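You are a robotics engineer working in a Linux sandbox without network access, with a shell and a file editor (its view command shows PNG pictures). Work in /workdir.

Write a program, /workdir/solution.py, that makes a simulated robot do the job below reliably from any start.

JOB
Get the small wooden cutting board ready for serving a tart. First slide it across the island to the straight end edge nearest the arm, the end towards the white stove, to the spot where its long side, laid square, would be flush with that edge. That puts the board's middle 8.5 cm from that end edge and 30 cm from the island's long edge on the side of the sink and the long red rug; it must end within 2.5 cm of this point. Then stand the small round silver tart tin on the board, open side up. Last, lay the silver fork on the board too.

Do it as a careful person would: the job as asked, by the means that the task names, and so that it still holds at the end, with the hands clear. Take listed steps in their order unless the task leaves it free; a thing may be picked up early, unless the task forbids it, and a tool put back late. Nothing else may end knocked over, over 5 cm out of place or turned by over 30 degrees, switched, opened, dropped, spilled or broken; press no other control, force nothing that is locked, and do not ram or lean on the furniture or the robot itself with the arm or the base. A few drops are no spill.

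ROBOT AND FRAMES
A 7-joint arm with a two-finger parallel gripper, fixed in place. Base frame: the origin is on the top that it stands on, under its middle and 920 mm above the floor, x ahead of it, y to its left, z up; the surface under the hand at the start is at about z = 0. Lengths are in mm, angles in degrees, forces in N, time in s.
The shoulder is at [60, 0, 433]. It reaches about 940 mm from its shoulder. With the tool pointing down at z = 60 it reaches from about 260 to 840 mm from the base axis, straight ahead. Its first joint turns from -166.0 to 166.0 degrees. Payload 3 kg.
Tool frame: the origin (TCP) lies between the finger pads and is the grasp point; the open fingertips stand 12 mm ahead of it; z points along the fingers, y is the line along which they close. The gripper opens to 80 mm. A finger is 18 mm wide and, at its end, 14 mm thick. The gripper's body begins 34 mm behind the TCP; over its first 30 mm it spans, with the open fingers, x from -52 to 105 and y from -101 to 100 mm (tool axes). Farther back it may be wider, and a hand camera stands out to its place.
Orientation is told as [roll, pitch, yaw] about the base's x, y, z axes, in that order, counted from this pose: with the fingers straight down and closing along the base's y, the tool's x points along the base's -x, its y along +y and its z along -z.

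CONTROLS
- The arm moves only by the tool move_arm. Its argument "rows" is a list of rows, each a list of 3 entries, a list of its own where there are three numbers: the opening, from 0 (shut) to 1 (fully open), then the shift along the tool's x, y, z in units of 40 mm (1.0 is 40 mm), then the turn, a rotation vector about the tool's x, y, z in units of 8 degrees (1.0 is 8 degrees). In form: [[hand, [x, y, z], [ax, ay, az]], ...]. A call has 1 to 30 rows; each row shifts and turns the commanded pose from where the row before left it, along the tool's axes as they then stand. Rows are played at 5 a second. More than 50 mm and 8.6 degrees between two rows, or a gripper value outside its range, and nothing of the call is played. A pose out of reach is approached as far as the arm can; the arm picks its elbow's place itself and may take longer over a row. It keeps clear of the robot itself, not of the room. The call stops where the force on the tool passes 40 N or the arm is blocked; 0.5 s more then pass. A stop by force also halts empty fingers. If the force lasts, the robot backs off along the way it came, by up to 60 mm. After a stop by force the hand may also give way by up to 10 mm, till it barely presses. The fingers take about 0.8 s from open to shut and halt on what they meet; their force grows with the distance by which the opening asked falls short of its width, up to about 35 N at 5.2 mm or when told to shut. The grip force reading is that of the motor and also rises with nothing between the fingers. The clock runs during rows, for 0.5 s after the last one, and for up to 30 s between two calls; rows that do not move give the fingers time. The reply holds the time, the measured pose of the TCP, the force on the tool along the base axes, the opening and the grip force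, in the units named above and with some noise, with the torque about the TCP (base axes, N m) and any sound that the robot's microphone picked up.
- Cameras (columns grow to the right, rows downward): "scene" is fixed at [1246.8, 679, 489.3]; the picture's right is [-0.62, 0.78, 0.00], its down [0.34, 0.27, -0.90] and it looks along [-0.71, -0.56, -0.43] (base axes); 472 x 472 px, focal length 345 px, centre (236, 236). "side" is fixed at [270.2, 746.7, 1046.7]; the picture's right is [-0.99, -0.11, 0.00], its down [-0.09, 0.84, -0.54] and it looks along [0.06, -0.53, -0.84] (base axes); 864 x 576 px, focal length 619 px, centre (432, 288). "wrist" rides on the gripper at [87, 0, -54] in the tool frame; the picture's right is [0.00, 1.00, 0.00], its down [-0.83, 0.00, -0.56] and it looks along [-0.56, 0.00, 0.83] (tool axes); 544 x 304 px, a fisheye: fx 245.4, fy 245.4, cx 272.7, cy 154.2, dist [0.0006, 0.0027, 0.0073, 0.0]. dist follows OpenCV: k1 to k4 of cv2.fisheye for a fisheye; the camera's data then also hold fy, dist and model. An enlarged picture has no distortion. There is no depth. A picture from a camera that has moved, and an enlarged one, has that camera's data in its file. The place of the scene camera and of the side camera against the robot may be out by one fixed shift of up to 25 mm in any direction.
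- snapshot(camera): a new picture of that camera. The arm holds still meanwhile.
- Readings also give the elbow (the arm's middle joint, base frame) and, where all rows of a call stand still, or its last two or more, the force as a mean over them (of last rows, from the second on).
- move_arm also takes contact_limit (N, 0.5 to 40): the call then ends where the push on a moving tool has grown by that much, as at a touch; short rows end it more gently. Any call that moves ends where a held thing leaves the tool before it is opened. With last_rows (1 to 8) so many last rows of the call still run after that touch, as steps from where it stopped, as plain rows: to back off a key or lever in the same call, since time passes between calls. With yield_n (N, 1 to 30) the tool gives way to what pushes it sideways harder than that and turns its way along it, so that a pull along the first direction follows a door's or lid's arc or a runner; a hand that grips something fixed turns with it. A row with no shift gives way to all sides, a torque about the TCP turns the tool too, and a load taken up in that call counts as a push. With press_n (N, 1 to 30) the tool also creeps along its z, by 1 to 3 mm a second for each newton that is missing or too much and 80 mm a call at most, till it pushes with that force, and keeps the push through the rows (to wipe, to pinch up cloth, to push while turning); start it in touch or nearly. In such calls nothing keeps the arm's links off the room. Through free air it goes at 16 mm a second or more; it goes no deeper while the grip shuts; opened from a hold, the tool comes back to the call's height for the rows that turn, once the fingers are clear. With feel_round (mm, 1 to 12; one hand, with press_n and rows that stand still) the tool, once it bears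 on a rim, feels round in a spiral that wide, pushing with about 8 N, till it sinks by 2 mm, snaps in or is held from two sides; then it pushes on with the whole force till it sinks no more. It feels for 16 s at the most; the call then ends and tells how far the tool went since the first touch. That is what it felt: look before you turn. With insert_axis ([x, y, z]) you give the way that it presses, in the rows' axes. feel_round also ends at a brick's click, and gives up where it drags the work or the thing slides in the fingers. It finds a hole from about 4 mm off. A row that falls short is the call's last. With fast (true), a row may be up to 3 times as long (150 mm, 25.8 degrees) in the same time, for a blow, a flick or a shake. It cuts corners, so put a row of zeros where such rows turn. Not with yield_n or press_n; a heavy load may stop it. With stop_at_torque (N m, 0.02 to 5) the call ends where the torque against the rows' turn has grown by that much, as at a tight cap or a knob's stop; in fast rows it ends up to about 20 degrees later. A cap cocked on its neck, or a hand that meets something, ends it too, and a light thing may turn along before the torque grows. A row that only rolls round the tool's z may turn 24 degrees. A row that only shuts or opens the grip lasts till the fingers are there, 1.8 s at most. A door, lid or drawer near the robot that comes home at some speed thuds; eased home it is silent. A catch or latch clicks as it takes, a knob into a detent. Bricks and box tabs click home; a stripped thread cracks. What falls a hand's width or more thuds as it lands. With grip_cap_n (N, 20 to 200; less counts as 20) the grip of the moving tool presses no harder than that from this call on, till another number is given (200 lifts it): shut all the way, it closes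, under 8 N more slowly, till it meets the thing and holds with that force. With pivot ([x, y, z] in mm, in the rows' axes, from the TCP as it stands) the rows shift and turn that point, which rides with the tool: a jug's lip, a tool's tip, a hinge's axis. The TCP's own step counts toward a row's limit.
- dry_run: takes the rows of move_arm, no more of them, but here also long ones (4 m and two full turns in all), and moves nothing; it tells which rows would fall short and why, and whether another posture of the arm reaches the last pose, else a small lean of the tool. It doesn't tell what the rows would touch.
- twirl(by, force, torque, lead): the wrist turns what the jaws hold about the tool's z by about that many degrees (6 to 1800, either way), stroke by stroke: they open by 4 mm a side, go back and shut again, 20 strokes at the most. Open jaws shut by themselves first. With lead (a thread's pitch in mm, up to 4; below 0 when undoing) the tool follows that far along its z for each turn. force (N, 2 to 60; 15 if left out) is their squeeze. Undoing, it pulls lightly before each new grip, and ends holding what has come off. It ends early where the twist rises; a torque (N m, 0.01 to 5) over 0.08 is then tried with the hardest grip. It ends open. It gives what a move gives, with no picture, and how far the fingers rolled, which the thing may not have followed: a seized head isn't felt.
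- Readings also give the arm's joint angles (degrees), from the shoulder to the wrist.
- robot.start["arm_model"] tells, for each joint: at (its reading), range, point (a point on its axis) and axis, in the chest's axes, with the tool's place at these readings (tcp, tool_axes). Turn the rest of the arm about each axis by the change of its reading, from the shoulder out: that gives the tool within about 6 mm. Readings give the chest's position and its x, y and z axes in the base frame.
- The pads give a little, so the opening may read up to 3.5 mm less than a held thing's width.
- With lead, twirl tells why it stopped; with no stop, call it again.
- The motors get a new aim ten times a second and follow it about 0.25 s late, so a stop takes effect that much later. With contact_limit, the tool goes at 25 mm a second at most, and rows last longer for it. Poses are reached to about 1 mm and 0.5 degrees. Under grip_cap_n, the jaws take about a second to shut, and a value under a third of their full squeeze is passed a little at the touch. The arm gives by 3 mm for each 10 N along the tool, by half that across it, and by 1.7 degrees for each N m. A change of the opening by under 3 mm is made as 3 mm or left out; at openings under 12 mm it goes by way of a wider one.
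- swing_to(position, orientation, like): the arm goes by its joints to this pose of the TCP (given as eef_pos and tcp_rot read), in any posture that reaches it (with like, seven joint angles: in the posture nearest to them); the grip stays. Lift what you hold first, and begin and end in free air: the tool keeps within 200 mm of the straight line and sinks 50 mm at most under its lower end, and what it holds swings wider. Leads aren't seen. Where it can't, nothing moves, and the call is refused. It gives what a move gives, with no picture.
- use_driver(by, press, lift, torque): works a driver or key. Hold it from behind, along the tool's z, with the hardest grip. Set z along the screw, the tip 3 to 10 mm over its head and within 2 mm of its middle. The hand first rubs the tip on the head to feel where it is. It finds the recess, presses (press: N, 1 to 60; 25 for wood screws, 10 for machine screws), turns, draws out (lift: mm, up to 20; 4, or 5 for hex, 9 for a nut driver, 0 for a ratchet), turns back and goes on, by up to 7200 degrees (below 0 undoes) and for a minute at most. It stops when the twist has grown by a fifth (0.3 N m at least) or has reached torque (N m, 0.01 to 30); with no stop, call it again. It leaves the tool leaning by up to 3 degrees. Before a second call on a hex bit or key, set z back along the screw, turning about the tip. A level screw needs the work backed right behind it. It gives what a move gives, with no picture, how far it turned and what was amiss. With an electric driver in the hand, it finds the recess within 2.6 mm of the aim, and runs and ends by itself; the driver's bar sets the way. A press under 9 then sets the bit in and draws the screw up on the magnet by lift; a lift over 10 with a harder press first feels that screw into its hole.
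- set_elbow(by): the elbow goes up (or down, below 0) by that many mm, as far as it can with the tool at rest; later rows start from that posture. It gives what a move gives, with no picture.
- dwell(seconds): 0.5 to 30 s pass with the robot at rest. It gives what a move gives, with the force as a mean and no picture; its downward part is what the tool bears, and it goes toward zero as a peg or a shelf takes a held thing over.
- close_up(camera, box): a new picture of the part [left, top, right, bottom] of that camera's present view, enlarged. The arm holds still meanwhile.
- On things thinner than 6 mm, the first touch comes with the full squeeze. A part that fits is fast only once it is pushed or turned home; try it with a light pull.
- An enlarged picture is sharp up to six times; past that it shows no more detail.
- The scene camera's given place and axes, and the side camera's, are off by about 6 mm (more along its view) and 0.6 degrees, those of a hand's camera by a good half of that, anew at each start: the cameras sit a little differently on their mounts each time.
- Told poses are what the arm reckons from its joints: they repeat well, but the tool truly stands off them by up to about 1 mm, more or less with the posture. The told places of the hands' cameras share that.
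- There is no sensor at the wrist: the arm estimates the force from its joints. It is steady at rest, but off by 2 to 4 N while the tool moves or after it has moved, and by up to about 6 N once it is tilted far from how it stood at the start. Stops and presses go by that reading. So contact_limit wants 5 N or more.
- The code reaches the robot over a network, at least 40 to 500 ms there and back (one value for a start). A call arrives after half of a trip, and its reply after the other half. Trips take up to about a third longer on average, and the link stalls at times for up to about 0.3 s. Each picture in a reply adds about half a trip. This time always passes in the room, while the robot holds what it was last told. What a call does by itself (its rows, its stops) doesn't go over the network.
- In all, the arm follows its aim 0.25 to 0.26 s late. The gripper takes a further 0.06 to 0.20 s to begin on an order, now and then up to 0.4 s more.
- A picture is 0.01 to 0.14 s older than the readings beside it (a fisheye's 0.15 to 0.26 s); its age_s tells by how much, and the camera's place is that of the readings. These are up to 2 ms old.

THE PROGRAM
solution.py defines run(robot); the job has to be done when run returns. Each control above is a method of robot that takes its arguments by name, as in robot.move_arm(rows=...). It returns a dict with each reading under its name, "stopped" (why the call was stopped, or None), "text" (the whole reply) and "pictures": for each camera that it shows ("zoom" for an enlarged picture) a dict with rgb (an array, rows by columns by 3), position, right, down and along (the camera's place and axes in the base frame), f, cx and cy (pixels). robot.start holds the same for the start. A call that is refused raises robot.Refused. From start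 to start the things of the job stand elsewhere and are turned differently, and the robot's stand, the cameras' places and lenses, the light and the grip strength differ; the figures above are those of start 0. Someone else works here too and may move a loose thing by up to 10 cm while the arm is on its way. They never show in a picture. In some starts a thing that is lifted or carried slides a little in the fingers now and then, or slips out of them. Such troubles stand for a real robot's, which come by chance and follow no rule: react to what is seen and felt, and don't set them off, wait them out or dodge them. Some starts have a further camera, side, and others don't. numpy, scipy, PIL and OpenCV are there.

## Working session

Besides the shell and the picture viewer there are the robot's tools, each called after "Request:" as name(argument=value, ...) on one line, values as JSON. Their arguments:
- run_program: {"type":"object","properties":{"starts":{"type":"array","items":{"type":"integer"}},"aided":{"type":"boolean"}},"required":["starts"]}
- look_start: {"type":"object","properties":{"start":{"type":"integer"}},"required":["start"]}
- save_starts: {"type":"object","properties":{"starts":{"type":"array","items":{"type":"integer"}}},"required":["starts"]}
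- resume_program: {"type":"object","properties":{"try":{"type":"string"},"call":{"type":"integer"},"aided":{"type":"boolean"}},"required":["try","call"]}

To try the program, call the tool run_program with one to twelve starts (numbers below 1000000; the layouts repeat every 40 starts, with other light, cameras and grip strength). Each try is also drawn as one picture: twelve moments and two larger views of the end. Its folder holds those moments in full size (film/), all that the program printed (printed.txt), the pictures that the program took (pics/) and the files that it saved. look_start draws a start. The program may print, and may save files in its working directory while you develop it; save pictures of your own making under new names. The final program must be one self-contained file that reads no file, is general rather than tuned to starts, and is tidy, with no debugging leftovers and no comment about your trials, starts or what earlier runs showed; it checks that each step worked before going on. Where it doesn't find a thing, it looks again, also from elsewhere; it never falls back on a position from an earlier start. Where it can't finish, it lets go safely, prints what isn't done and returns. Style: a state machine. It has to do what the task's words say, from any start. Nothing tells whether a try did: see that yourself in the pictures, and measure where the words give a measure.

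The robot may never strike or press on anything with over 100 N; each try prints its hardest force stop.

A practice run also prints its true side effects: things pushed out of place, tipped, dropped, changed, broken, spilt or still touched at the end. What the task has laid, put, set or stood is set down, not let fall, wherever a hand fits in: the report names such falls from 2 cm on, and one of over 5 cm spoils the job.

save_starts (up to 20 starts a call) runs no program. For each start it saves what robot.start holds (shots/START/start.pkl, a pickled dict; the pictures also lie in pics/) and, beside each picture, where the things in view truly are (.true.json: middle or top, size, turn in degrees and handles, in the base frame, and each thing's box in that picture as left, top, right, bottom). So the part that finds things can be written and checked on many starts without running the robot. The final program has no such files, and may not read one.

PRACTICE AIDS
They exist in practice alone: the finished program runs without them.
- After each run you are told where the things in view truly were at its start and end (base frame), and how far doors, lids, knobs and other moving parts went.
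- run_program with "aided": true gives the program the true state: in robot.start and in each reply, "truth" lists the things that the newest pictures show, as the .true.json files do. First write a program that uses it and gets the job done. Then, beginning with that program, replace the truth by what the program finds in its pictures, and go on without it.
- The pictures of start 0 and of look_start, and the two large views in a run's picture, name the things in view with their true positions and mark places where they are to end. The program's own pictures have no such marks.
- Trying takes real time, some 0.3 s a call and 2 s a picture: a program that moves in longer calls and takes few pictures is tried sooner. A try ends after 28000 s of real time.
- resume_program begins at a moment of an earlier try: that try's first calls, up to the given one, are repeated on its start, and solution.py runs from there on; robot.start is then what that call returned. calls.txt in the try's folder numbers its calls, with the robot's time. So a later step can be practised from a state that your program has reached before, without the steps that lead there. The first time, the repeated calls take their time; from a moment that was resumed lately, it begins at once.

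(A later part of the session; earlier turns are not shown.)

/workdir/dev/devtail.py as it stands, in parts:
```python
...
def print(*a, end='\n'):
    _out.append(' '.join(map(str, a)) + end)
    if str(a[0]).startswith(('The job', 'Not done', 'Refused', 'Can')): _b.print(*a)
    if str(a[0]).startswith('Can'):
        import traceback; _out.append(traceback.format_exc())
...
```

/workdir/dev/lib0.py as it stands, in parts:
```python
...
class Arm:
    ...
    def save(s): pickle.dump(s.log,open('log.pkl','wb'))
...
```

```bash
cd /workdir && sed -n 800,1190p solution.py
```

```text
    hold: Pose      # with the thing level, once the jaws have lined it up with themselves
    cost: float


@dataclass(eq=False)
class Thing:
    """A thing to be put on the board: how to know it, how to take it and where it may go."""
    step: str
    outline: Outline
    detail: Outline         # tells it from things of like outline
    least_detail: float
    radius: float           # of the patch that shows it whole
    foot: float             # how far from its middle it rests when it leans
    height: float
    lift: float             # how high it is carried over the island
    opening: float
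    held_gaps: tuple        # the least and the greatest gap of the jaws with it between them
    taken_at_top: bool      # whether the fingertips go right down to the top it lies on
    grips: list
    spots: list             # (x, y, yaw, cost) on the board


def tin_grips(opening):
    """Pinches of the sloping wall, one finger inside and one outside, best with the hand along the slope."""
    def pinch(side, roll, flip, pitch):
        axes = turn("x", -roll) @ turn("z", flip) @ turn("y", pitch) @ TOOL_DOWN
        height = max(TIN_HEIGHT - 2, tip_height(axes, opening) + 1.5)
        return Pose(np.array([0, TIN_RIM - 3, height]), axes).at(Place(np.zeros(3), side))

    return [Grip(pinch(side, roll, flip, pitch), pinch(side, 24, flip, pitch), (22 - roll) / 3 + (pitch / 10) ** 2)
            for side, roll, flip, pitch in product(range(0, 360, 10), (22, 12, 0), (0, 180), range(-30, 31, 10))]


def fork_grips(opening):
    """Grips across the handle, best square to it, upright and near the fork's balance."""
    def across(along, yaw, pitch):
        axes = turn("z", yaw) @ turn("y", pitch) @ TOOL_DOWN
        return Pose(np.array([along, 0, tip_height(axes, opening)]), axes)

    return [Grip(across(along, flip + skew, pitch), across(along, flip, pitch),
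                 ((along + 15) / 10) ** 2 + (skew / 6) ** 2 + (pitch / 10) ** 2)
            for along, flip, skew, pitch
            in product((-40, -15, 10), (0, 180), range(-30, 31, 15), range(-30, 31, 5))]


TART_TIN = Thing(
    step="stand the tart tin on the board", outline=TIN, detail=TIN_INSIDE, least_detail=0.4,
    radius=70, foot=TIN_FLOOR, height=TIN_HEIGHT, lift=48,
    opening=26, held_gaps=(SHUT_GAP, 8), taken_at_top=False, grips=tin_grips(26),
    spots=[(x, y, yaw, (x + 45) / 45 + (18 - y) / 6) for x, y, yaw in product((-45, 45), (18, -18), range(0, 360, 15))])
SILVER_FORK = Thing(
    step="lay the fork on the board", outline=FORK, detail=FORK_TINES, least_detail=0.28,
    radius=115, foot=88, height=FLAT_HEIGHT, lift=54,
    opening=34, held_gaps=(3, 17), taken_at_top=True, grips=fork_grips(34),
    spots=[(x, y, yaw, abs(x) / 10 + abs(y + 52) / 15) for x, y, yaw
           in product((-15, 0, 15), (-62, -52, 52, 62), (0, 180))])
THINGS = TART_TIN, SILVER_FORK


# ---------------------------------------------------------------------------- the job

class State(Enum):
    SURVEY = auto()
    FIND_BOARD = auto()
    SLIDE_BOARD = auto()
    FIND_THING = auto()
    PICK_UP = auto()
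    CARRY = auto()
    SET_DOWN = auto()
    GIVE_UP = auto()
    END = auto()


MOST_VISITS = {State.SURVEY: 5, State.FIND_BOARD: 50, State.SLIDE_BOARD: 14, State.FIND_THING: 90,
               State.PICK_UP: 32, State.CARRY: 32, State.SET_DOWN: 16, State.GIVE_UP: 3}
BOARD_STEP = "slide the board to the end edge"


class Job:
    """The state machine. Each state is a method that returns the next state."""

    def __init__(self, robot):
        self.robot, self.arm = robot, Arm(robot)
        self.visits = Counter()
        self.goal = self.heights = None
        self.board = self.board_view = None
        self.board_done = False
        self.thing = THINGS[0]      # the thing in turn; None once all are on the board
        self.places = {}            # where each thing was last seen or let go
        self.grip = self.destination = None
        self.failed_takes = []
        self.doubted = []           # places at which a last look missed what it expected

    def run(self):
        state = State.SURVEY
        while state is not State.END:
            self.visits[state] += 1
            if self.visits[state] > MOST_VISITS[state]:
                state = State.END if state is State.GIVE_UP else State.GIVE_UP
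                continue
            try:
                state = getattr(self, state.name.lower())()
            except self.robot.Refused as refusal:
                print("Refused:", refusal)
                state = State.CARRY if self.holding() and state is not State.GIVE_UP else state
            except Exception as error:
                print("Can't go on:", repr(error))
                state = State.GIVE_UP
        print("Not done: " + "; ".join(self.steps_left()) + "." if self.steps_left() else "The job is done.")

    def steps_left(self):
        if not self.board_done:
            return [BOARD_STEP] + [thing.step for thing in THINGS]
        return [thing.step for thing in THINGS[THINGS.index(self.thing):]] if self.thing else []

    # ---- states

    def survey(self):
        """Look over the island from on high, for the goal and for the board."""
        arm = self.arm
        arm.move([arm.pose.at_least(300)])
        azimuths = range(-50, 71, 40) if self.visits[State.SURVEY] % 2 else range(-70, 91, 32)
        views = [arm.look(camera_pose(around_shoulder(340, azimuth, 480), azimuth, -16)) for azimuth in azimuths]
        if self.goal is None:
            calibrate(views, arm.mount)
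            guess = guess_goal(views)
            if guess is None:
                return State.SURVEY
            views += [arm.look(viewpoint(guess.to_base(x, 0), 390)) for x in (50, -130)]
            calibrate(views, arm.mount)
            self.goal = measure_goal(views[-2:], guess)
            if self.goal is None:
                return State.SURVEY
            island = Place(self.goal.to_base(100, -150), self.goal.yaw)
            self.heights = Heights(self.goal, least_wood=0.6 * woodiness(views, island, 350, 200))
        self.heights.update(views)
        board = self.board_in(views, self.goal.to_base(250, -280), 650, least=0.35)
        if board is None:
            return State.SURVEY
        self.note_board(board)
        return State.FIND_BOARD

    def find_board(self):
        """Look at the board from close by. It is checked anew after every step, and the things after it."""
        self.board_done, self.thing = False, THINGS[0]
        for swing in (0, 35, -35):
            self.board_view = self.look(viewpoint(self.board.point, 380, swing))
            board = self.board_in([self.board_view], self.board.point, 260)
            if board:
                break
        else:
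            return State.SURVEY
        moved = level_distance(board.point, self.board.point)
        self.note_board(board)
        if moved > 60:
            return State.FIND_BOARD
        exacting = not self.visits[State.PICK_UP] and self.visits[State.SLIDE_BOARD] < 5
        self.board_done = level_distance(board.point, self.goal.point) < (7 if exacting else GOAL_TOLERANCE - 9)
        return State.FIND_THING if self.board_done else State.SLIDE_BOARD

    def slide_board(self):
        """Press two spread fingertips on the board, see that it still lies as it did, and draw it to the goal."""
        arm, heights = self.arm, self.known_heights()
        hand, options = hand_points(FULL_OPENING), []
        for x, y, yaw in product((0, -30, 30, -60, 60), (-25, 0, 25, 45), (90, 60, 120)):
            start = Pose(np.array([x, y, BOARD_TOP + FINGERTIP]), turn("z", yaw) @ TOOL_DOWN)
            # The fingers end behind the goal, so that no board under them can be drawn off the edge.
            end = Pose(start.point - [0, y + 25, 0], start.axes).at(self.goal)
            start = start.at(self.board)
            cramped = max(400 - level_distance(start.point, SHOULDER), 0) / 15
            cost = (abs(x) + y + abs(yaw - 90)) / 40 + cramped + start.strain() + end.strain()
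            options.append((cost + heights.overlap(start.to_base(hand)), (start, end)))
        stroke = self.choose(options, lambda stroke: [*arm.route(stroke[0]), stroke[1]])
        if stroke is None:
            return State.FIND_BOARD
        start, end = stroke
        landed = arm.move(arm.route(start.backed(HOVER))) and abs(arm.feel(start, beyond=8)) < 5
        if landed and self.go_on(same_grain(self.board_view, arm.snap(), self.board), self.board):
            arm.stay(3, press_n=SLIDE_FORCE)
            arm.follow([Pose(at_height(end.point, arm.pose.point[2]), end.axes)], step=15, press_n=SLIDE_FORCE)
            self.note_board(Place(self.board.point + at_height(arm.pose.point - start.point, 0), self.goal.yaw))
        arm.move([arm.pose.raised(50)])
        return State.FIND_BOARD

    def find_thing(self):
        """Find the thing in turn: pass on to the next if it is on the board, or else have it picked up."""
        thing = self.thing
        place = next(filter(None, (self.examine(thing, *guess) for guess in self.guesses(thing))), None)
        if place is None:
            return State.GIVE_UP
        self.places[thing] = place
        if not (place.board_high() and on_board(self.board, thing.outline.at(place), -5).all()):
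            return State.PICK_UP
        self.thing = next(iter(THINGS[THINGS.index(thing) + 1:]), None)
        return State.FIND_THING if self.thing else State.END

    def pick_up(self):
        """Choose a grip clear of the neighbours, see from just above that the thing is still there, and take it."""
        arm, thing, place = self.arm, self.thing, self.places[self.thing]
        heights, hand, options = self.known_heights(without=thing), hand_points(thing.opening), []
        failed = [take for take in self.failed_takes if level_distance(take.point, place.point) < 60]
        lifted = Place(at_height(place.point, thing.lift), place.yaw)
        for grip in thing.grips:
            take = grip.take.at(place)
            cost = grip.cost + take.strain() + grip.hold.at(lifted).strain() + abs(take.attitude()[2]) / 90
            cost += 8 * sum(take.resembles(other) for other in failed) + heights.overlap(take.to_base(hand))
            options.append((cost, grip))
        grip = self.choose(options, lambda grip: [*arm.route(grip.take.at(place)), grip.hold.at(lifted)])
        arm.opening = thing.opening
        if grip is None or not arm.move(arm.route(grip.take.at(place).backed(HOVER))):
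            return State.FIND_THING
        if not self.go_on(self.still_there(thing, place), place):
            return State.FIND_THING
        self.grip, self.places[thing], take = grip, place.upright(), grip.take.at(place)
        if arm.feel(take, beyond=8 * thing.taken_at_top) < 3.5 + 3 * len(failed):
            arm.grip(0)
        if self.holding():
            return State.CARRY
        self.failed_takes.append(take)
        self.let_go()
        return State.FIND_THING

    def carry(self):
        """Carry the thing to a free spot over the board."""
        arm, thing, hold = self.arm, self.thing, self.grip.hold
        heights, hand, options = self.known_heights(without=thing), hand_points(thing.opening), []
        via = heights.barest_way(arm.pose.point, self.board.point, thing.radius)
        for x, y, yaw, cost in thing.spots:
            place = Place(self.board.to_base(x, y, BOARD_TOP), self.board.yaw + yaw)
            pose = hold.at(place)
            cost += sum(step.strain() for step in self.carry_way(via, place))
            cost += abs(pose.attitude()[2] - arm.pose.attitude()[2]) / 60
            options.append((cost + heights.overlap(np.vstack([pose.to_base(hand), thing.outline.at(place)])), place))
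        self.destination = self.choose(options, lambda place: [*self.carry_way(via, place), hold.at(place)])
        arrived = self.destination and arm.move(self.carry_way(via, self.destination), step=25)
        if not self.holding():
            return self.lose_hold()
        return State.SET_DOWN if arrived else State.CARRY

    def set_down(self):
        """Lower the thing till it bears, and let go. If the board has been moved, put the thing back first."""
        arm = self.arm
        if not self.go_on(same_grain(self.board_view, arm.snap(), self.board), self.board):
            self.destination = self.places[self.thing]
            via = self.heights.barest_way(arm.pose.point, self.destination.point, self.thing.radius)
            arm.move(self.carry_way(via, self.destination), step=25)
        arm.stay(1)
        if not self.holding():
            return self.lose_hold()
        arm.feel(self.grip.hold.at(self.destination), beyond=BOARD_TOP + 8)
        self.places[self.thing] = self.destination
        self.let_go()
        return State.FIND_BOARD

    def give_up(self):
        """Set down whatever is held, and draw the hand clear."""
        arm = self.arm
        if self.holding():
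            arm.feel(Pose(at_height(arm.pose.point, 0), arm.pose.axes))
            self.let_go()
        arm.move([arm.pose.at_least(TRAVEL_HEIGHT)])
        return State.END

    # ---- looking

    def look(self, pose):
        view = self.arm.look(pose)
        self.heights.update([view])
        return view

    def board_in(self, views, point, reach, least=0.5):
        """The board within reach of a point: its outline with wood inside. Its yaw is the one nearer the goal's."""
        matcher = Matcher(BOARD, views, Place(at_height(point, 0), self.goal.yaw), reach, min(reach, 420), 2.5)
        for place in matcher.search(4, lambda points: on_island(self.goal, points)):
            if place.score > least and woodiness(views, place, 110, 65) > self.heights.least_wood:
                return replace(place, yaw=self.goal.yaw + wrap(place.yaw - self.goal.yaw, 180))
        return None

    def likely_places(self, thing, views, point, reach, cell):
        """The best fits of the thing's outline, on the island's top and on the board, the best first."""
        def allowed(points):
            return on_island(self.goal, points) & (on_board(self.board, points) == bool(level))

        places = []
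        for level in (0.0, BOARD_TOP):
            area = Place(at_height(point, level), self.goal.yaw)
            places += Matcher(thing.outline, views, area, reach, min(reach, 420), cell).search(4, allowed)
        return sorted((place for place in places if place.score > 0.35), key=lambda place: -place.score)[:3]

    def guesses(self, thing):
        """Where to look for a thing, and from which side: first where it was, then where new sweeps suggest."""
        if thing in self.places:
            yield self.places[thing].point, 0
        for radius, swing in ((590, 0), (460, 35), (640, -35)):
            views = [self.arm.look(camera_pose(around_shoulder(radius, azimuth, 420), azimuth, -10))
                     for azimuth in self.goal.yaw + np.array([95, 70, 50, 30, 10])]
            self.heights.update(views)
            found = {other: self.likely_places(other, views, self.goal.to_base(290, -280), 680, 2.5)
                     for other in THINGS if other is thing or other not in self.places}
            self.places.update({other: places[0] for other, places in found.items() if places and other is not thing})
            for place in found[thing]:
                yield place.point, swing
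            if thing in self.places:
                yield self.places[thing].point, swing or 20

    def examine(self, thing, point, swing):
        """The thing's place, if a close look shows it near that point, its detail too."""
        view = self.look(viewpoint(point, 280, swing))
        for place in self.likely_places(thing, [view], point, 210, 1.5):
            zoom = self.arm.zoom(view, place.point, thing.radius)
            outer = Matcher(thing.outline, [zoom], place, thing.radius, thing.radius, 1.0)
            inner = Matcher(thing.detail, [zoom], place, thing.radius, thing.radius, 0.6)
            place = find_lean(outer, inner, outer.refine(place), thing.foot)
            detail = inner.refine(place)
            agreed = level_distance(detail.point, place.point) < 6
            if agreed and place.score > 0.45 and detail.score > thing.least_detail:
                return place
        return None

    def still_there(self, thing, place):
        """Whether the hand, from where it is, sees the thing's outline at that place."""
        seen = Matcher(thing.outline, [self.arm.snap()], place, thing.radius, thing.radius, 1.2).refine(place)
        return seen.score > 0.3 and level_distance(seen.point, place.point) < 10

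    # ---- judging and planning

    def go_on(self, as_expected, place):
        """Whether to go on after a last look. A place that was doubted, and then found again, is trusted."""
        if as_expected or any(level_distance(other.point, place.point) < 4 for other in self.doubted):
            return True
        self.doubted.append(place)
        return False

    def note_board(self, board):
        """Take note of the board's new place; what lies on it has gone along."""
        for thing, place in self.places.items():
            if place.board_high():
                self.places[thing] = Place(board.to_base(*self.board.from_base(place.point)),
                                           place.yaw + board.yaw - self.board.yaw)
        self.board = board

    def holding(self):
        least, most = self.thing.held_gaps
        return self.arm.opening == 0 and least < self.arm.gap < most

    def known_heights(self, without=None):
        """The map, with the board and the things of the job at their known heights."""
        heights = self.heights.marked(BOARD, self.board, 0, 28)
        for thing, place in self.places.items():
            heights = heights.marked(thing.outline, place, 0, 28)
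        heights = heights.marked(BOARD, self.board, BOARD_TOP)
        for thing, place in self.places.items():
            if thing is not without:
                heights = heights.marked(thing.outline, place, place.point[2] + thing.height, 8)
        return heights

    def choose(self, options, way_for):
        """Of (cost, option) pairs, the cheapest option whose way the arm can follow."""
        cheapest = sorted(options, key=lambda pair: pair[0])[:25]
        return next((option for _, option in cheapest if self.arm.can_follow(way_for(option))), None)

    def carry_way(self, via, place):
        """A low way by two points to just over a place, so that a thing that slips falls only a little."""
        hold, start = self.grip.hold, self.arm.pose
        height = hold.point[2] + self.thing.lift
        if start.point[2] < height - 10:
            start = hold.at(self.places[self.thing])
        start, end = (Pose(at_height(pose.point, height), pose.axes) for pose in (start, hold.at(place)))
        way = [start, *swivel(start, at_height(via[0], height), 0)]
        return [*way, *swivel(way[-1], at_height(via[1], height), end.attitude()[2] - start.attitude()[2]), end]

    # ---- letting go

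    def let_go(self):
        """Open just enough to free the thing, and draw back along the fingers."""
        self.arm.grip(self.thing.opening - 4)
        self.arm.move([self.arm.pose.backed(50)], step=20)

    def lose_hold(self):
        """The thing has slipped out: it is to be looked for under the hand."""
        self.places[self.thing] = Place(at_height(self.arm.pose.point, 0))
        self.let_go()
        return State.FIND_BOARD


def run(robot):
    Job(robot).run()
```

Request:
run_program(starts=[20,21,22,23,24,25,26,27,28,29], aided=false)

```text
start 20: the program ran to its end; ended at 170 s after 82 calls; force stops 0; side effects: none; picture: runs/020_start20/film.png
truly, at the start (base frame, mm): bread board middle [85.0, 483.0, 11.0], turned -45.0 degrees; island end top [283.0, 57.0, 0.0], turned -45.0 degrees; tart tin middle [912.0, 46.0, 12.0], turned -4.0 degrees; silver fork middle [786.0, -70.0, 5.0], turned -94.0 degrees; wooden spoon middle [566.0, 29.0, 4.0], turned 40.0 degrees; dish cloth middle [363.0, 135.0, 1.0], its own corners [[198.0, 125.0, 1.0], [365.0, -27.0, 1.0], [521.0, 142.0, 1.0], [353.0, 294.0, 1.0]], 100% lying open; walnut middle [683.0, 30.0, 13.0], turned -52.0 degrees; walnut middle [761.0, 80.0, 13.0], turned -46.0 degrees; walnut middle [485.0, -154.0, 13.0], turned -58.0 degrees
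truly, at the end (base frame, mm): bread board middle [361.0, 539.0, 11.0], turned -44.0 degrees; island end top [283.0, 57.0, 0.0], turned -45.0 degrees; tart tin middle [344.0, 579.0, 34.0], turned 53.0 degrees; silver fork middle [334.0, 490.0, 27.0], turned -45.0 degrees; dish cloth middle [363.0, 135.0, 1.0], its own corners [[198.0, 125.0, 1.0], [365.0, -27.0, 1.0], [521.0, 142.0, 1.0], [353.0, 294.0, 1.0]], 100% lying open
truly, parts that move: top island drawer slides from 0 (shut) to 390 (open) mm: 0 at the start, 0 to 0 on the way, 0 at the end; second island drawer slides from 0 (shut) to 390 (open) mm: 0 at the start, 0 to 0 on the way, 0 at the end
The job is done.

start 21: the program ran to its end; ended at 206 s after 117 calls; force stops 0; side effects: none; picture: runs/020_start21/film.png
truly, at the start (base frame, mm): bread board middle [66.0, 318.0, 11.0], turned -45.0 degrees; island end top [318.0, 163.0, 0.0], turned -45.0 degrees; tart tin middle [920.0, 80.0, 12.0], turned 68.0 degrees; silver fork middle [672.0, -92.0, 5.0], turned -49.0 degrees; knob middle [113.0, -170.0, 275.0], turned -45.0 degrees; kitchen roll middle [113.0, -178.0, 125.0], turned -45.0 degrees
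truly, at the end (base frame, mm): bread board middle [400.0, 636.0, 11.0], turned -48.0 degrees; island end top [318.0, 163.0, 0.0], turned -45.0 degrees; tart tin middle [390.0, 686.0, 34.0], turned 116.0 degrees; silver fork middle [365.0, 598.0, 27.0], turned 133.0 degrees; dish cloth middle [399.0, 241.0, 1.0], its own corners [[233.0, 231.0, 1.0], [401.0, 79.0, 1.0], [556.0, 248.0, 1.0], [388.0, 400.0, 1.0]], 100% lying open
truly, parts that move: top island drawer slides from 0 (shut) to 390 (open) mm: 0 at the start, 0 to 0 on the way, 0 at the end; bowl drawer slides from 0 (shut) to 390 (open) mm: 0 at the start, 0 to 0 on the way, 0 at the end; second island drawer slides from 0 (shut) to 390 (open) mm: 0 at the start, 0 to 0 on the way, 0 at the end
The job is done.

start 22: the program ran to its end; ended at 174 s after 92 calls; force stops 0; side effects: none; picture: runs/020_start22/film.png
truly, at the start (base frame, mm): bread board middle [127.0, 424.0, 11.0], turned -45.0 degrees; island end top [354.0, 127.0, 0.0], turned -45.0 degrees; tart tin middle [822.0, -13.0, 12.0], turned 108.0 degrees; silver fork middle [725.0, -104.0, 5.0], turned 128.0 degrees; dish cloth middle [434.0, 206.0, 1.0], its own corners [[268.0, 196.0, 1.0], [436.0, 44.0, 1.0], [591.0, 212.0, 1.0], [423.0, 365.0, 1.0]], 100% lying open; top island drawer middle [124.0, 441.0, -174.0], slid to 0.0 (shut 0.0, open 390.0)
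truly, at the end (base frame, mm): bread board middle [434.0, 607.0, 11.0], turned -45.0 degrees; island end top [354.0, 127.0, 0.0], turned -45.0 degrees; tart tin middle [416.0, 653.0, 34.0], turned 161.0 degrees; silver fork middle [388.0, 565.0, 27.0], turned -45.0 degrees; dish cloth middle [434.0, 206.0, 1.0], its own corners [[268.0, 196.0, 1.0], [436.0, 44.0, 1.0], [591.0, 212.0, 1.0], [423.0, 365.0, 1.0]], 100% lying open
truly, parts that move: top island drawer slides from 0 (shut) to 390 (open) mm: 0 at the start, 0 to 0 on the way, 0 at the end; second island drawer slides from 0 (shut) to 390 (open) mm: 0 at the start, 0 to 0 on the way, 0 at the end; bowl drawer slides from 0 (shut) to 390 (open) mm: 0 at the start, 0 to 0 on the way, 0 at the end
The job is done.

start 23: the program ran to its end; ended at 182 s after 96 calls; force stops 0; side effects: none; picture: runs/020_start23/film.png
truly, at the start (base frame, mm): bread board middle [203.0, 636.0, 11.0], turned -45.0 degrees; island end top [283.0, 127.0, 0.0], turned -45.0 degrees; tart tin middle [906.0, 70.0, 12.0], turned -158.0 degrees; silver fork middle [792.0, -15.0, 5.0], turned 130.0 degrees; dish cloth middle [363.0, 206.0, 1.0], its own corners [[198.0, 196.0, 1.0], [365.0, 44.0, 1.0], [521.0, 212.0, 1.0], [353.0, 365.0, 1.0]], 100% lying open
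truly, at the end (base frame, mm): bread board middle [360.0, 608.0, 11.0], turned -41.0 degrees; island end top [283.0, 127.0, 0.0], turned -45.0 degrees; tart tin middle [395.0, 604.0, 34.0], turned -99.0 degrees; silver fork middle [334.0, 557.0, 27.0], turned -41.0 degrees; dish cloth middle [363.0, 206.0, 1.0], its own corners [[198.0, 196.0, 1.0], [365.0, 44.0, 1.0], [521.0, 212.0, 1.0], [353.0, 365.0, 1.0]], 100% lying open
truly, parts that move: top island drawer slides from 0 (shut) to 390 (open) mm: 0 at the start, 0 to 0 on the way, 0 at the end
The job is done.

start 24: the program ran to its end; ended at 220 s after 118 calls; force stops 0; side effects: none; picture: runs/020_start24/film.png
truly, at the start (base frame, mm): bread board middle [156.0, 574.0, 11.0], turned -45.0 degrees; island end top [212.0, 57.0, 0.0], turned -45.0 degrees; tart tin middle [848.0, 15.0, 12.0], turned 110.0 degrees; silver fork middle [607.0, -217.0, 5.0], turned 144.0 degrees; wooden spoon middle [495.0, 28.0, 4.0], turned 40.0 degrees; dish cloth middle [293.0, 135.0, 1.0], its own corners [[127.0, 125.0, 1.0], [295.0, -27.0, 1.0], [450.0, 142.0, 1.0], [282.0, 294.0, 1.0]], 100% lying open; walnut middle [612.0, 30.0, 13.0], turned -52.0 degrees; walnut middle [690.0, 80.0, 13.0], turned -46.0 degrees
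truly, at the end (base frame, mm): bread board middle [298.0, 540.0, 11.0], turned -45.0 degrees; island end top [212.0, 57.0, 0.0], turned -45.0 degrees; tart tin middle [298.0, 565.0, 34.0], turned 152.0 degrees; silver fork middle [253.0, 494.0, 27.0], turned -46.0 degrees; dish cloth middle [293.0, 135.0, 1.0], its own corners [[127.0, 125.0, 1.0], [295.0, -27.0, 1.0], [450.0, 142.0, 1.0], [282.0, 294.0, 1.0]], 100% lying open
The job is done.

start 25: the program ran to its end; ended at 177 s after 96 calls; force stops 0; side effects: none; picture: runs/020_start25/film.png
truly, at the start (base frame, mm): bread board middle [145.0, 423.0, 11.0], turned -45.0 degrees; island end top [318.0, 92.0, 0.0], turned -45.0 degrees; tart tin middle [868.0, 56.0, 12.0], turned -161.0 degrees; silver fork middle [672.0, -162.0, 5.0], turned -49.0 degrees
truly, at the end (base frame, mm): bread board middle [396.0, 570.0, 11.0], turned -45.0 degrees; island end top [318.0, 92.0, 0.0], turned -45.0 degrees; tart tin middle [375.0, 610.0, 34.0], turned -88.0 degrees; silver fork middle [359.0, 532.0, 27.0], turned 134.0 degrees; dish cloth middle [399.0, 170.0, 1.0], its own corners [[233.0, 161.0, 1.0], [401.0, 8.0, 1.0], [556.0, 177.0, 1.0], [388.0, 330.0, 1.0]], 100% lying open
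truly, parts that move: second island drawer slides from 0 (shut) to 390 (open) mm: 0 at the start, 0 to 0 on the way, 0 at the end
The job is done.

start 26: the program ran to its end; ended at 157 s after 85 calls; force stops 0; side effects: none; picture: runs/020_start26/film.png
truly, at the start (base frame, mm): bread board middle [143.0, 559.0, 11.0], turned -45.0 degrees; island end top [354.0, 127.0, 0.0], turned -45.0 degrees; tart tin middle [922.0, 23.0, 12.0], turned -75.0 degrees; silver fork middle [707.0, -127.0, 5.0], turned -49.0 degrees; wooden spoon middle [636.0, 99.0, 4.0], turned 40.0 degrees; walnut middle [556.0, -84.0, 13.0], turned -58.0 degrees; dish cloth middle [434.0, 206.0, 1.0], its own corners [[268.0, 196.0, 1.0], [436.0, 44.0, 1.0], [591.0, 212.0, 1.0], [423.0, 365.0, 1.0]], 100% lying open; walnut middle [754.0, 101.0, 13.0], turned -52.0 degrees; walnut middle [831.0, 151.0, 13.0], turned -46.0 degrees; silver soup spoon middle [672.0, -177.0, 4.0], turned -40.0 degrees; cake plate middle [504.0, -277.0, 17.0], turned -45.0 degrees; cake plate middle [504.0, -277.0, 10.0], turned -45.0 degrees
truly, at the end (base frame, mm): bread board middle [432.0, 610.0, 11.0], turned -44.0 degrees; island end top [354.0, 127.0, 0.0], turned -45.0 degrees; tart tin middle [410.0, 658.0, 34.0], turned -9.0 degrees; silver fork middle [399.0, 570.0, 27.0], turned 136.0 degrees; dish cloth middle [434.0, 206.0, 1.0], its own corners [[268.0, 196.0, 1.0], [436.0, 44.0, 1.0], [591.0, 212.0, 1.0], [423.0, 365.0, 1.0]], 100% lying open
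truly, parts that move: top island drawer slides from 0 (shut) to 390 (open) mm: 0 at the start, 0 to 0 on the way, 0 at the end; second island drawer slides from 0 (shut) to 390 (open) mm: 0 at the start, 0 to 0 on the way, 0 at the end
The job is done.

start 27: the program ran to its end; ended at 174 s after 94 calls; force stops 0; side effects: none; picture: runs/020_start27/film.png
truly, at the start (base frame, mm): bread board middle [111.0, 490.0, 11.0], turned -45.0 degrees; island end top [283.0, 127.0, 0.0], turned -45.0 degrees; tart tin middle [793.0, 57.0, 12.0], turned 131.0 degrees; silver fork middle [658.0, -99.0, 5.0], turned 136.0 degrees; dish cloth middle [363.0, 205.0, 1.0], its own corners [[198.0, 196.0, 1.0], [365.0, 43.0, 1.0], [521.0, 212.0, 1.0], [353.0, 365.0, 1.0]], 100% lying open; wooden spoon middle [566.0, 99.0, 4.0], turned 40.0 degrees
truly, at the end (base frame, mm): bread board middle [362.0, 609.0, 11.0], turned -44.0 degrees; island end top [283.0, 127.0, 0.0], turned -45.0 degrees; tart tin middle [341.0, 651.0, 34.0], turned -175.0 degrees; silver fork middle [315.0, 567.0, 27.0], turned -43.0 degrees; dish cloth middle [363.0, 205.0, 1.0], its own corners [[198.0, 196.0, 1.0], [365.0, 43.0, 1.0], [521.0, 212.0, 1.0], [353.0, 365.0, 1.0]], 100% lying open
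truly, parts that move: second island drawer slides from 0 (shut) to 390 (open) mm: 0 at the start, 0 to 0 on the way, 0 at the end
The job is done.

start 28: the program ran to its end; ended at 186 s after 100 calls; force stops 0; side effects: none; picture: runs/020_start28/film.png
truly, at the start (base frame, mm): bread board middle [115.0, 528.0, 11.0], turned -45.0 degrees; island end top [389.0, 92.0, 0.0], turned -45.0 degrees; tart tin middle [844.0, -101.0, 12.0], turned -116.0 degrees; silver fork middle [775.0, -175.0, 5.0], turned 133.0 degrees; dish cloth middle [469.0, 170.0, 1.0], its own corners [[304.0, 161.0, 1.0], [472.0, 8.0, 1.0], [627.0, 177.0, 1.0], [459.0, 330.0, 1.0]], 100% lying open; wooden spoon middle [672.0, 64.0, 4.0], turned 40.0 degrees; walnut middle [591.0, -119.0, 13.0], turned -58.0 degrees
truly, at the end (base frame, mm): bread board middle [467.0, 570.0, 11.0], turned -44.0 degrees; island end top [389.0, 92.0, 0.0], turned -45.0 degrees; tart tin middle [500.0, 580.0, 34.0], turned -68.0 degrees; silver fork middle [422.0, 528.0, 27.0], turned -46.0 degrees; dish cloth middle [469.0, 170.0, 1.0], its own corners [[304.0, 161.0, 1.0], [472.0, 8.0, 1.0], [627.0, 177.0, 1.0], [459.0, 330.0, 1.0]], 100% lying open
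truly, parts that move: top island drawer slides from 0 (shut) to 390 (open) mm: 0 at the start, 0 to 0 on the way, 0 at the end; second island drawer slides from 0 (shut) to 390 (open) mm: 0 at the start, 0 to 0 on the way, 0 at the end
The job is done.

start 29: the program ran to its end; ended at 178 s after 97 calls; force stops 0; side effects: none; picture: runs/020_start29/film.png
truly, at the start (base frame, mm): bread board middle [263.0, 365.0, 11.0], turned -90.0 degrees; island end top [190.0, -110.0, 0.0], turned -90.0 degrees; tart tin middle [574.0, -601.0, 12.0], turned 12.0 degrees; silver fork middle [361.0, -577.0, 5.0], turned -164.0 degrees; wooden spoon middle [370.0, -330.0, 4.0], turned -5.0 degrees; dish cloth middle [302.0, -112.0, 1.0], its own corners [[178.0, -1.0, 1.0], [189.0, -228.0, 1.0], [418.0, -218.0, 1.0], [407.0, 8.0, 1.0]], 100% lying open; walnut middle [454.0, -412.0, 13.0], turned -97.0 degrees; walnut middle [544.0, -432.0, 13.0], turned -91.0 degrees; walnut middle [184.0, -402.0, 13.0], turned -103.0 degrees
truly, at the end (base frame, mm): bread board middle [584.0, 172.0, 11.0], turned -91.0 degrees; island end top [190.0, -110.0, 0.0], turned -90.0 degrees; tart tin middle [599.0, 217.0, 34.0], turned 78.0 degrees; silver fork middle [533.0, 159.0, 27.0], turned -91.0 degrees; dish cloth middle [302.0, -112.0, 1.0], its own corners [[178.0, -1.0, 1.0], [189.0, -228.0, 1.0], [418.0, -218.0, 1.0], [407.0, 8.0, 1.0]], 100% lying open
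truly, parts that move: top island drawer slides from 0 (shut) to 390 (open) mm: 0 at the start, 0 to 0 on the way, 0 at the end; second island drawer slides from 0 (shut) to 390 (open) mm: 0 at the start, 0 to 0 on the way, 0 at the end; bowl drawer slides from 0 (shut) to 390 (open) mm: 0 at the start, 0 to 0 on the way, 0 at the end
The job is done.
```

```bash
cd /workdir && cat > dev/check020.py <<'E'
import numpy as np
D={ # board, yaw, top, topyaw, tin, fork, forkyaw
20:((361,539),-44,(283,57),-45,(344,579,34),(334,490,27),-45),
21:((400,636),-48,(318,163),-45,(390,686,34),(365,598,27),133),
22:((434,607),-45,(354,127),-45,(416,653,34),(388,565,27),-45),
23:((360,608),-41,(283,127),-45,(395,604,34),(334,557,27),-41),
24:((298,540),-45,(212,57),-45,(298,565,34),(253,494,27),-46),
25:((396,570),-45,(318,92),-45,(375,610,34),(359,532,27),134),
26:((432,610),-44,(354,127),-45,(410,658,34),(399,570,27),136),
27:((362,609),-44,(283,127),-45,(341,651,34),(315,567,27),-43),
28:((467,570),-44,(389,92),-45,(500,580,34),(422,528,27),-46),
29:((584,172),-91,(190,-110),-90,(599,217,34),(533,159,27),-91)}
def R(a):
    a=np.radians(a);return np.array([[np.cos(a),-np.sin(a)],[np.sin(a),np.cos(a)]])
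for s,(b,y,t,ty,tin,f,fy) in D.items():
    g=np.array(t)+R(ty)@[-280.7,393.9]
    print(s,'board miss %.1f'%np.linalg.norm(g-b),'askew',y-ty,'tin in board',np.round(R(y).T@(np.array(tin[:2])-b)),'fork',np.round(R(y).T@(np.array(f[:2])-b)),(fy-y+90)%180-90)
E
python dev/check020.py; for s in 20 21 22 23 24 25 26 27 28 29; do echo "$s: $(grep -c -i 'left the tool' runs/020_start$s/calls.txt) $(grep -c -i 'thud' runs/020_start$s/calls.txt)"; done; ls runs/020_start21 runs/020_start21/film; cut -c1-200 runs/020_start21/calls.txt | sed -n 1,125p
```

```text
20 board miss 5.4 askew 1 tin in board [-40.  17.] fork [ 15. -54.] -1
21 board miss 4.5 askew -3 tin in board [-44.  26.] fork [  5. -51.] 1
22 board miss 3.0 askew 0 tin in board [-45.  20.] fork [ -3. -62.] 0
23 board miss 5.0 askew 4 tin in board [29. 20.] fork [ 14. -56.] 0
24 board miss 8.4 askew 0 tin in board [-18.  18.] fork [  1. -64.] -1
25 board miss 2.3 askew 0 tin in board [-43.  13.] fork [  1. -53.] -1
26 board miss 6.3 askew 1 tin in board [-49.  19.] fork [  4. -52.] 0
27 board miss 5.1 askew 1 tin in board [-44.  16.] fork [ -5. -63.] 1
28 board miss 2.3 askew 1 tin in board [17. 30.] fork [ -3. -61.] -2
29 board miss 1.3 askew -1 tin in board [-45.  14.] fork [ 14. -51.] 0
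20: 0 0
21: 0 0
22: 0 0
23: 0 0
24: 0 0
25: 0 0
26: 0 0
27: 0 0
28: 0 0
29: 0 0
runs/020_start21:
calls.txt
film
film.png
pics
printed.txt
solution.py

runs/020_start21/film:
00_0s.png
01_14s.png
02_34s.png
03_50s.png
04_68s.png
05_79s.png
06_96s.png
07_110s.png
08_135s.png
09_157s.png
10_188s.png
11_206s.png
1 1.2 s move_arm
2 4.6 s move_arm
3 4.7 s snapshot
4 7.7 s move_arm
5 7.8 s snapshot
6 10.8 s move_arm
7 10.9 s snapshot
8 14.0 s move_arm
9 14.0 s snapshot
10 18.4 s move_arm
11 18.5 s snapshot
12 20.8 s move_arm
13 20.9 s snapshot
14 27.8 s move_arm
15 29.0 s move_arm
16 30.8 s swing_to
17 30.9 s snapshot
18 31.3 s dry_run
19 34.1 s move_arm
20 37.7 s move_arm
21 37.8 s snapshot
22 39.0 s move_arm
23 45.0 s move_arm
24 46.4 s move_arm
25 47.6 s move_arm
26 50.2 s move_arm
27 50.3 s snapshot
28 50.7 s dry_run
29 53.5 s move_arm
30 57.1 s move_arm
31 57.2 s snapshot
32 58.5 s move_arm
33 60.1 s move_arm
34 61.5 s move_arm
35 62.6 s move_arm
36 65.0 s move_arm
37 65.1 s snapshot
38 67.6 s move_arm
39 67.7 s snapshot
40 70.7 s move_arm
41 70.8 s snapshot
42 73.5 s move_arm
43 73.5 s snapshot
44 76.2 s move_arm
45 76.3 s snapshot
46 78.9 s move_arm
47 79.0 s snapshot
48 85.8 s move_arm
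49 85.8 s snapshot
50 86.1 s close_up
51 87.3 s dry_run
52 91.1 s move_arm
53 91.2 s snapshot
54 94.6 s move_arm
55 96.0 s move_arm
56 96.4 s dry_run
57 103.0 s move_arm
58 106.4 s move_arm
59 106.5 s snapshot
60 107.3 s move_arm
61 109.9 s move_arm
62 111.4 s move_arm
63 112.8 s move_arm
64 114.4 s move_arm
65 118.2 s move_arm
66 118.2 s snapshot
67 120.6 s move_arm
68 120.7 s snapshot
69 121.0 s close_up
70 127.5 s move_arm
71 128.7 s move_arm
72 128.8 s snapshot
73 130.0 s close_up
74 131.3 s dry_run
75 134.5 s move_arm
76 134.6 s snapshot
77 138.4 s move_arm
78 140.2 s move_arm
79 140.4 s dry_run
80 147.0 s move_arm
81 148.3 s move_arm
82 149.9 s move_arm
83 151.5 s move_arm
84 154.5 s move_arm
85 154.6 s snapshot
86 156.9 s move_arm
87 157.0 s snapshot
88 157.3 s close_up
89 160.8 s move_arm
90 160.9 s snapshot
91 162.1 s close_up
92 163.3 s dry_run
93 167.1 s move_arm
94 167.2 s snapshot
95 170.7 s move_arm
96 170.8 s snapshot
97 172.0 s close_up
98 173.2 s dry_run
99 177.2 s move_arm
100 177.3 s snapshot
101 181.2 s move_arm
102 182.8 s move_arm
103 182.9 s dry_run
104 187.7 s move_arm
105 187.8 s snapshot
106 188.6 s move_arm
107 192.2 s move_arm
108 193.9 s move_arm
109 195.5 s move_arm
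110 198.7 s move_arm
111 198.7 s snapshot
112 201.1 s move_arm
113 201.1 s snapshot
114 201.4 s close_up
115 203.9 s move_arm
116 204.0 s snapshot
117 205.4 s close_up
```

View /workdir/runs/020_start21/film.png

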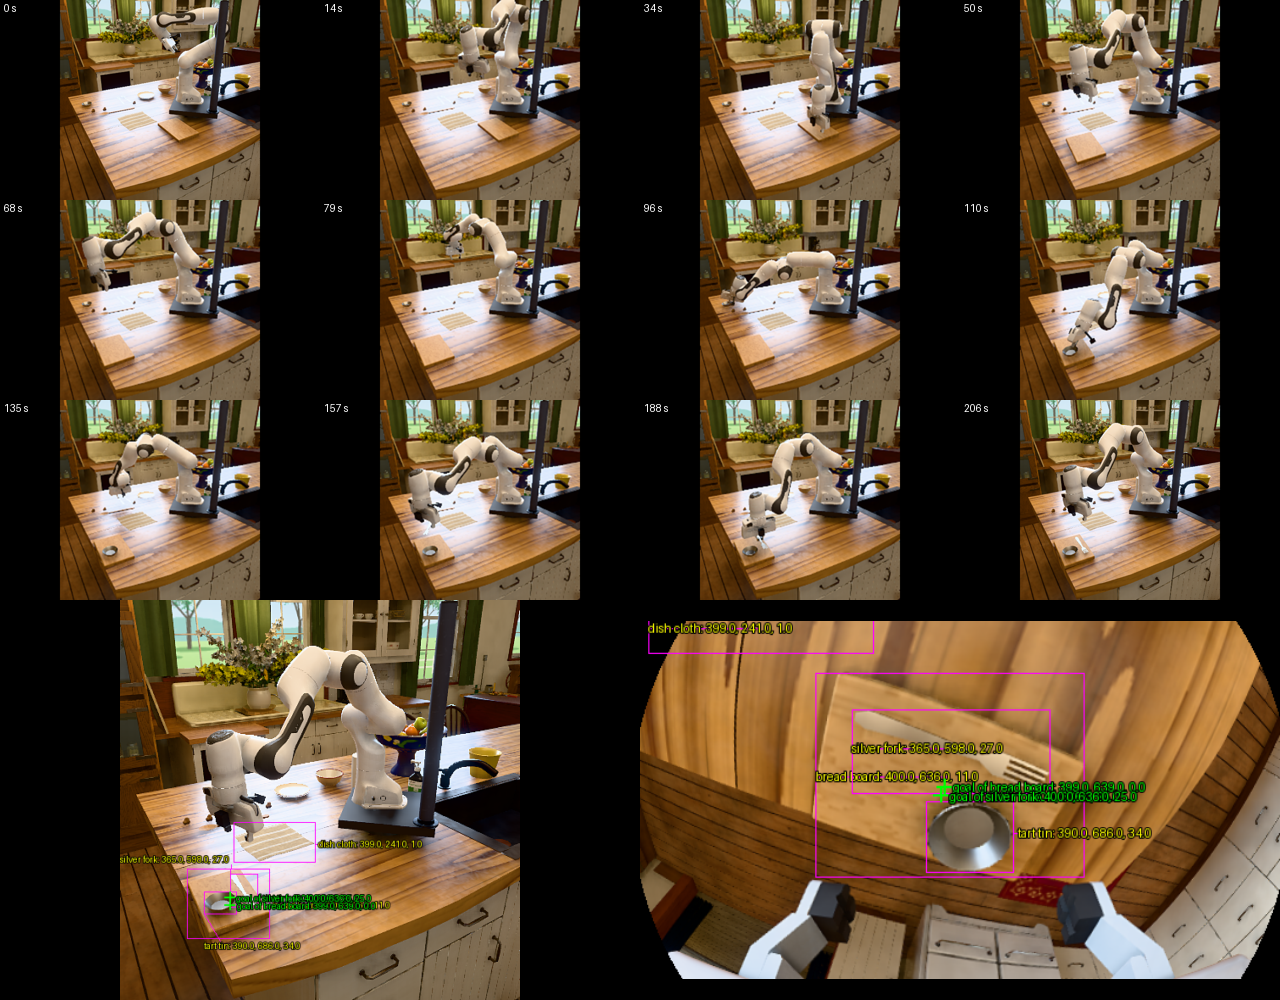

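```bash
cd /workdir && for s in 20 21 22 23 24 25 26 27 28 29; do echo -n "$s: "; awk '{m["move_arm"]="m";m["snapshot"]="S";m["dry_run"]=" D";m["close_up"]="Z";m["swing_to"]="w"; printf "%s", m[$4]} END{print ""}' runs/020_start$s/calls.txt; cat runs/020_start$s/printed.txt; done; ls runs/020_start21/pics | head -80
python - <<'E'
from PIL import Image
import glob
W=[]
for s in range(20,30):
    im=Image.open(f'/workdir/runs/020_start{s}/film.png').convert('RGB')
    W.append(im.crop((640,620,1280,980)).resize((512,288)))
M=Image.new('RGB',(512*3,288*4))
for i,w in enumerate(W): M.paste(w,((i%3)*512,(i//3)*288))
M.save('/workdir/dev/ends020.png')
E
```

```text
20: mmSmSmSmSmSmSmS DmmSmmmmmSmSmSmSmSmSmSZ DmSmm DmmmSmmmmmmSmSZmSZ DmSmm DmmSmmmmmSmSZmSZ
The job is done.
21: mmSmSmSmSmSmSmmwS DmmSmmmmmS DmmSmmmmmSmSmSmSmSmSmSZ DmSmm DmmSmmmmmmSmSZmmSZ DmSmm DmmmmmSmSZmSZ DmSmSZ DmSmm DmSmmmmmSmSZmSZ
The job is done.
22: mmwSmSmSmwSmSmSmS DmmSmmS DmmSmmmmmSmSmSmSmSmSmSZ DmSmm DmmmSmmmmmmSmSZmSZ DmSmm DmmmSmmmmmSmSZmSZ
The job is done.
23: mmwSmSmSmwSmSmSmS DmmSmmmmmS DmmSmmmmmSmSmSmSmSmSmmSZ DmSmm DmmmSmmmmmmSmSZmmSZ DmSmm DmmSmmmmmSmSZmSZ
The job is done.
24: mmSmSmSmSmSmSmS DmmSmmmmmSmSmSmSmSmSmmSZ DmSmSZ DmSmm DmmmmmSmSZmSZ DmSmm DmmmmmSmSZmSZ DmSmm DmmmmSmSZmSZ DmSmm DmSmmmmmSmSZmSZ
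The job is done.
25: mmwSmSmSmwSmSmSmS DmmSmmmmmS DmmSmmmmmSmSmSmSmSmSmmSZ DmSmm DmmmSmmmmmmSmSZmmSZ DmSmm DmmSmmmmmSmSZmSZ
The job is done.
26: mmSmSmSmSmSmSmS DmmSmmmmmSmSmSmSmSmSmmSZ DmSmm DmmmSmmmmmmSmSZmmSZ DmSmm DmmmSmmmmmSmSZmSZ
The job is done.
27: mmwSmSmSmwSmSmSmS DmmmmSmS DmmSmmmmmSmSmSmSmSmSmmSZ DmSmm DmmmSmmmmmmSmSZmSZ DmSmm DmmmSmmmmmSmSZmSZ
The job is done.
28: mmSmSmSmSmSmSmS DmmSmmmmmSmSmSmSmSmSmSZ DmSmm DmmmmSmmSZ DmSmm DmmmSmmmmmmmSmSZmmSZ DmSmm DmmmSmmmmmSmSZmSZ
The job is done.
29: mmSmSmSmwSmSmSmS DmmSmmmmmS DmmSmmmmmSmSmmSmSmSmSmSZ DmSmm DmmmSmmmmmmSmSZmmwSZ DmSmm DmmmSmmmmmSmSZmSZ
The job is done.
000_scene.json
000_scene.png
000_side.json
000_side.png
000_wrist.json
000_wrist.png
003_wrist.json
003_wrist.png
006_wrist.json
006_wrist.png
008_wrist.json
008_wrist.png
011_wrist.json
011_wrist.png
013_wrist.json
013_wrist.png
016_wrist.json
016_wrist.png
021_wrist.json
021_wrist.png
026_wrist.json
026_wrist.png
034_wrist.json
034_wrist.png
039_wrist.json
039_wrist.png
046_wrist.json
046_wrist.png
048_wrist.json
048_wrist.png
051_wrist.json
051_wrist.png
054_wrist.json
054_wrist.png
056_wrist.json
056_wrist.png
059_wrist.json
059_wrist.png
062_wrist.json
062_wrist.png
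063_zoom.json
063_zoom.png
067_wrist.json
067_wrist.png
075_wrist.json
075_wrist.png
084_wrist.json
084_wrist.png
086_wrist.json
086_wrist.png
087_zoom.json
087_zoom.png
091_wrist.json
091_wrist.png
092_zoom.json
092_zoom.png
096_wrist.json
096_wrist.png
106_wrist.json
106_wrist.png
109_wrist.json
109_wrist.png
110_zoom.json
110_zoom.png
112_wrist.json
112_wrist.png
113_zoom.json
113_zoom.png
117_wrist.json
117_wrist.png
119_wrist.json
119_wrist.png
120_zoom.json
120_zoom.png
124_wrist.json
124_wrist.png
130_wrist.json
130_wrist.png
137_wrist.json
137_wrist.png
```

View /workdir/dev/ends020.png

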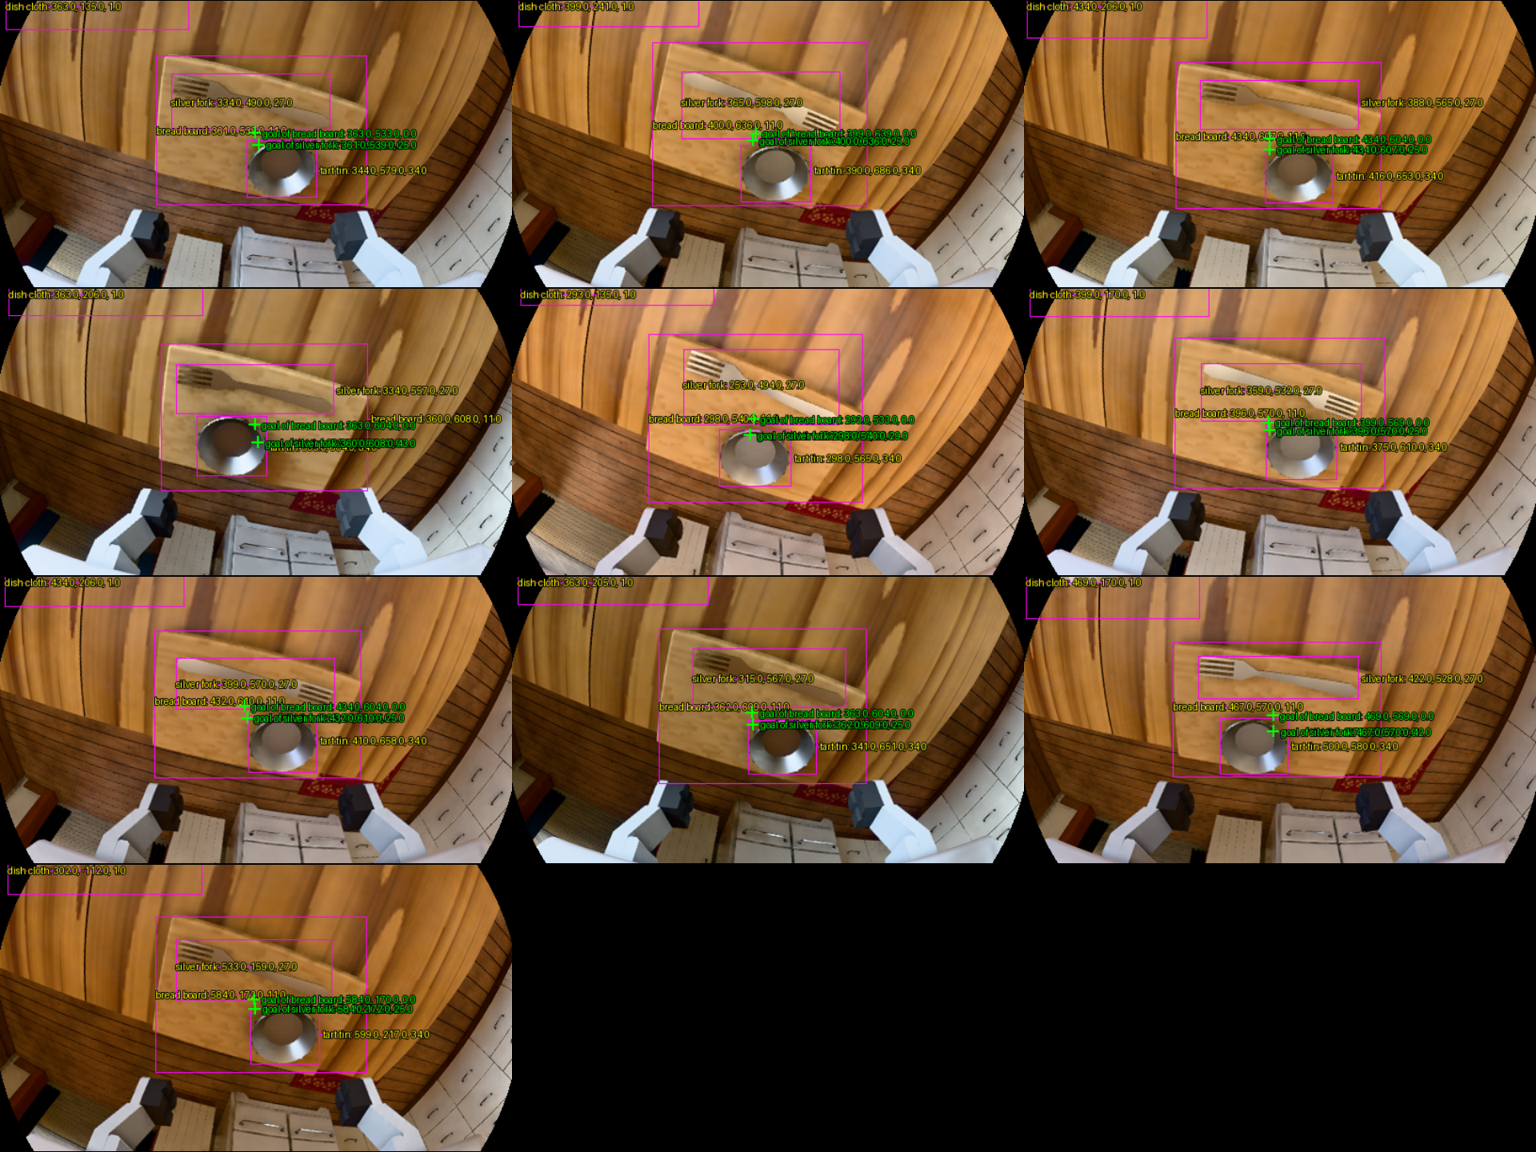

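```bash
cd /workdir && python - <<'E'
from PIL import Image, ImageDraw
import glob,os
for s in (24,28):
    fs=sorted(glob.glob(f'runs/020_start{s}/pics/*_wrist.png'))[14:]
    print(s,[os.path.basename(f)[:3] for f in fs])
    n=len(fs); M=Image.new('RGB',(326*5,182*((n+4)//5)))
    for i,f in enumerate(fs):
        im=Image.open(f).convert('RGB').resize((326,182)); ImageDraw.Draw(im).text((4,4),os.path.basename(f)[:3],fill='white')
        M.paste(im,((i%5)*326,(i//5)*182))
    M.save(f'dev/seq020_{s}.png')
E
```

```text
24 ['044', '048', '053', '055', '060', '072', '074', '079', '083', '095', '097', '100', '105', '115', '117', '120', '125', '131', '138', '140', '144']
28 ['044', '047', '052', '062', '066', '071', '080', '090', '092', '097', '101', '110', '117', '120', '123']
```

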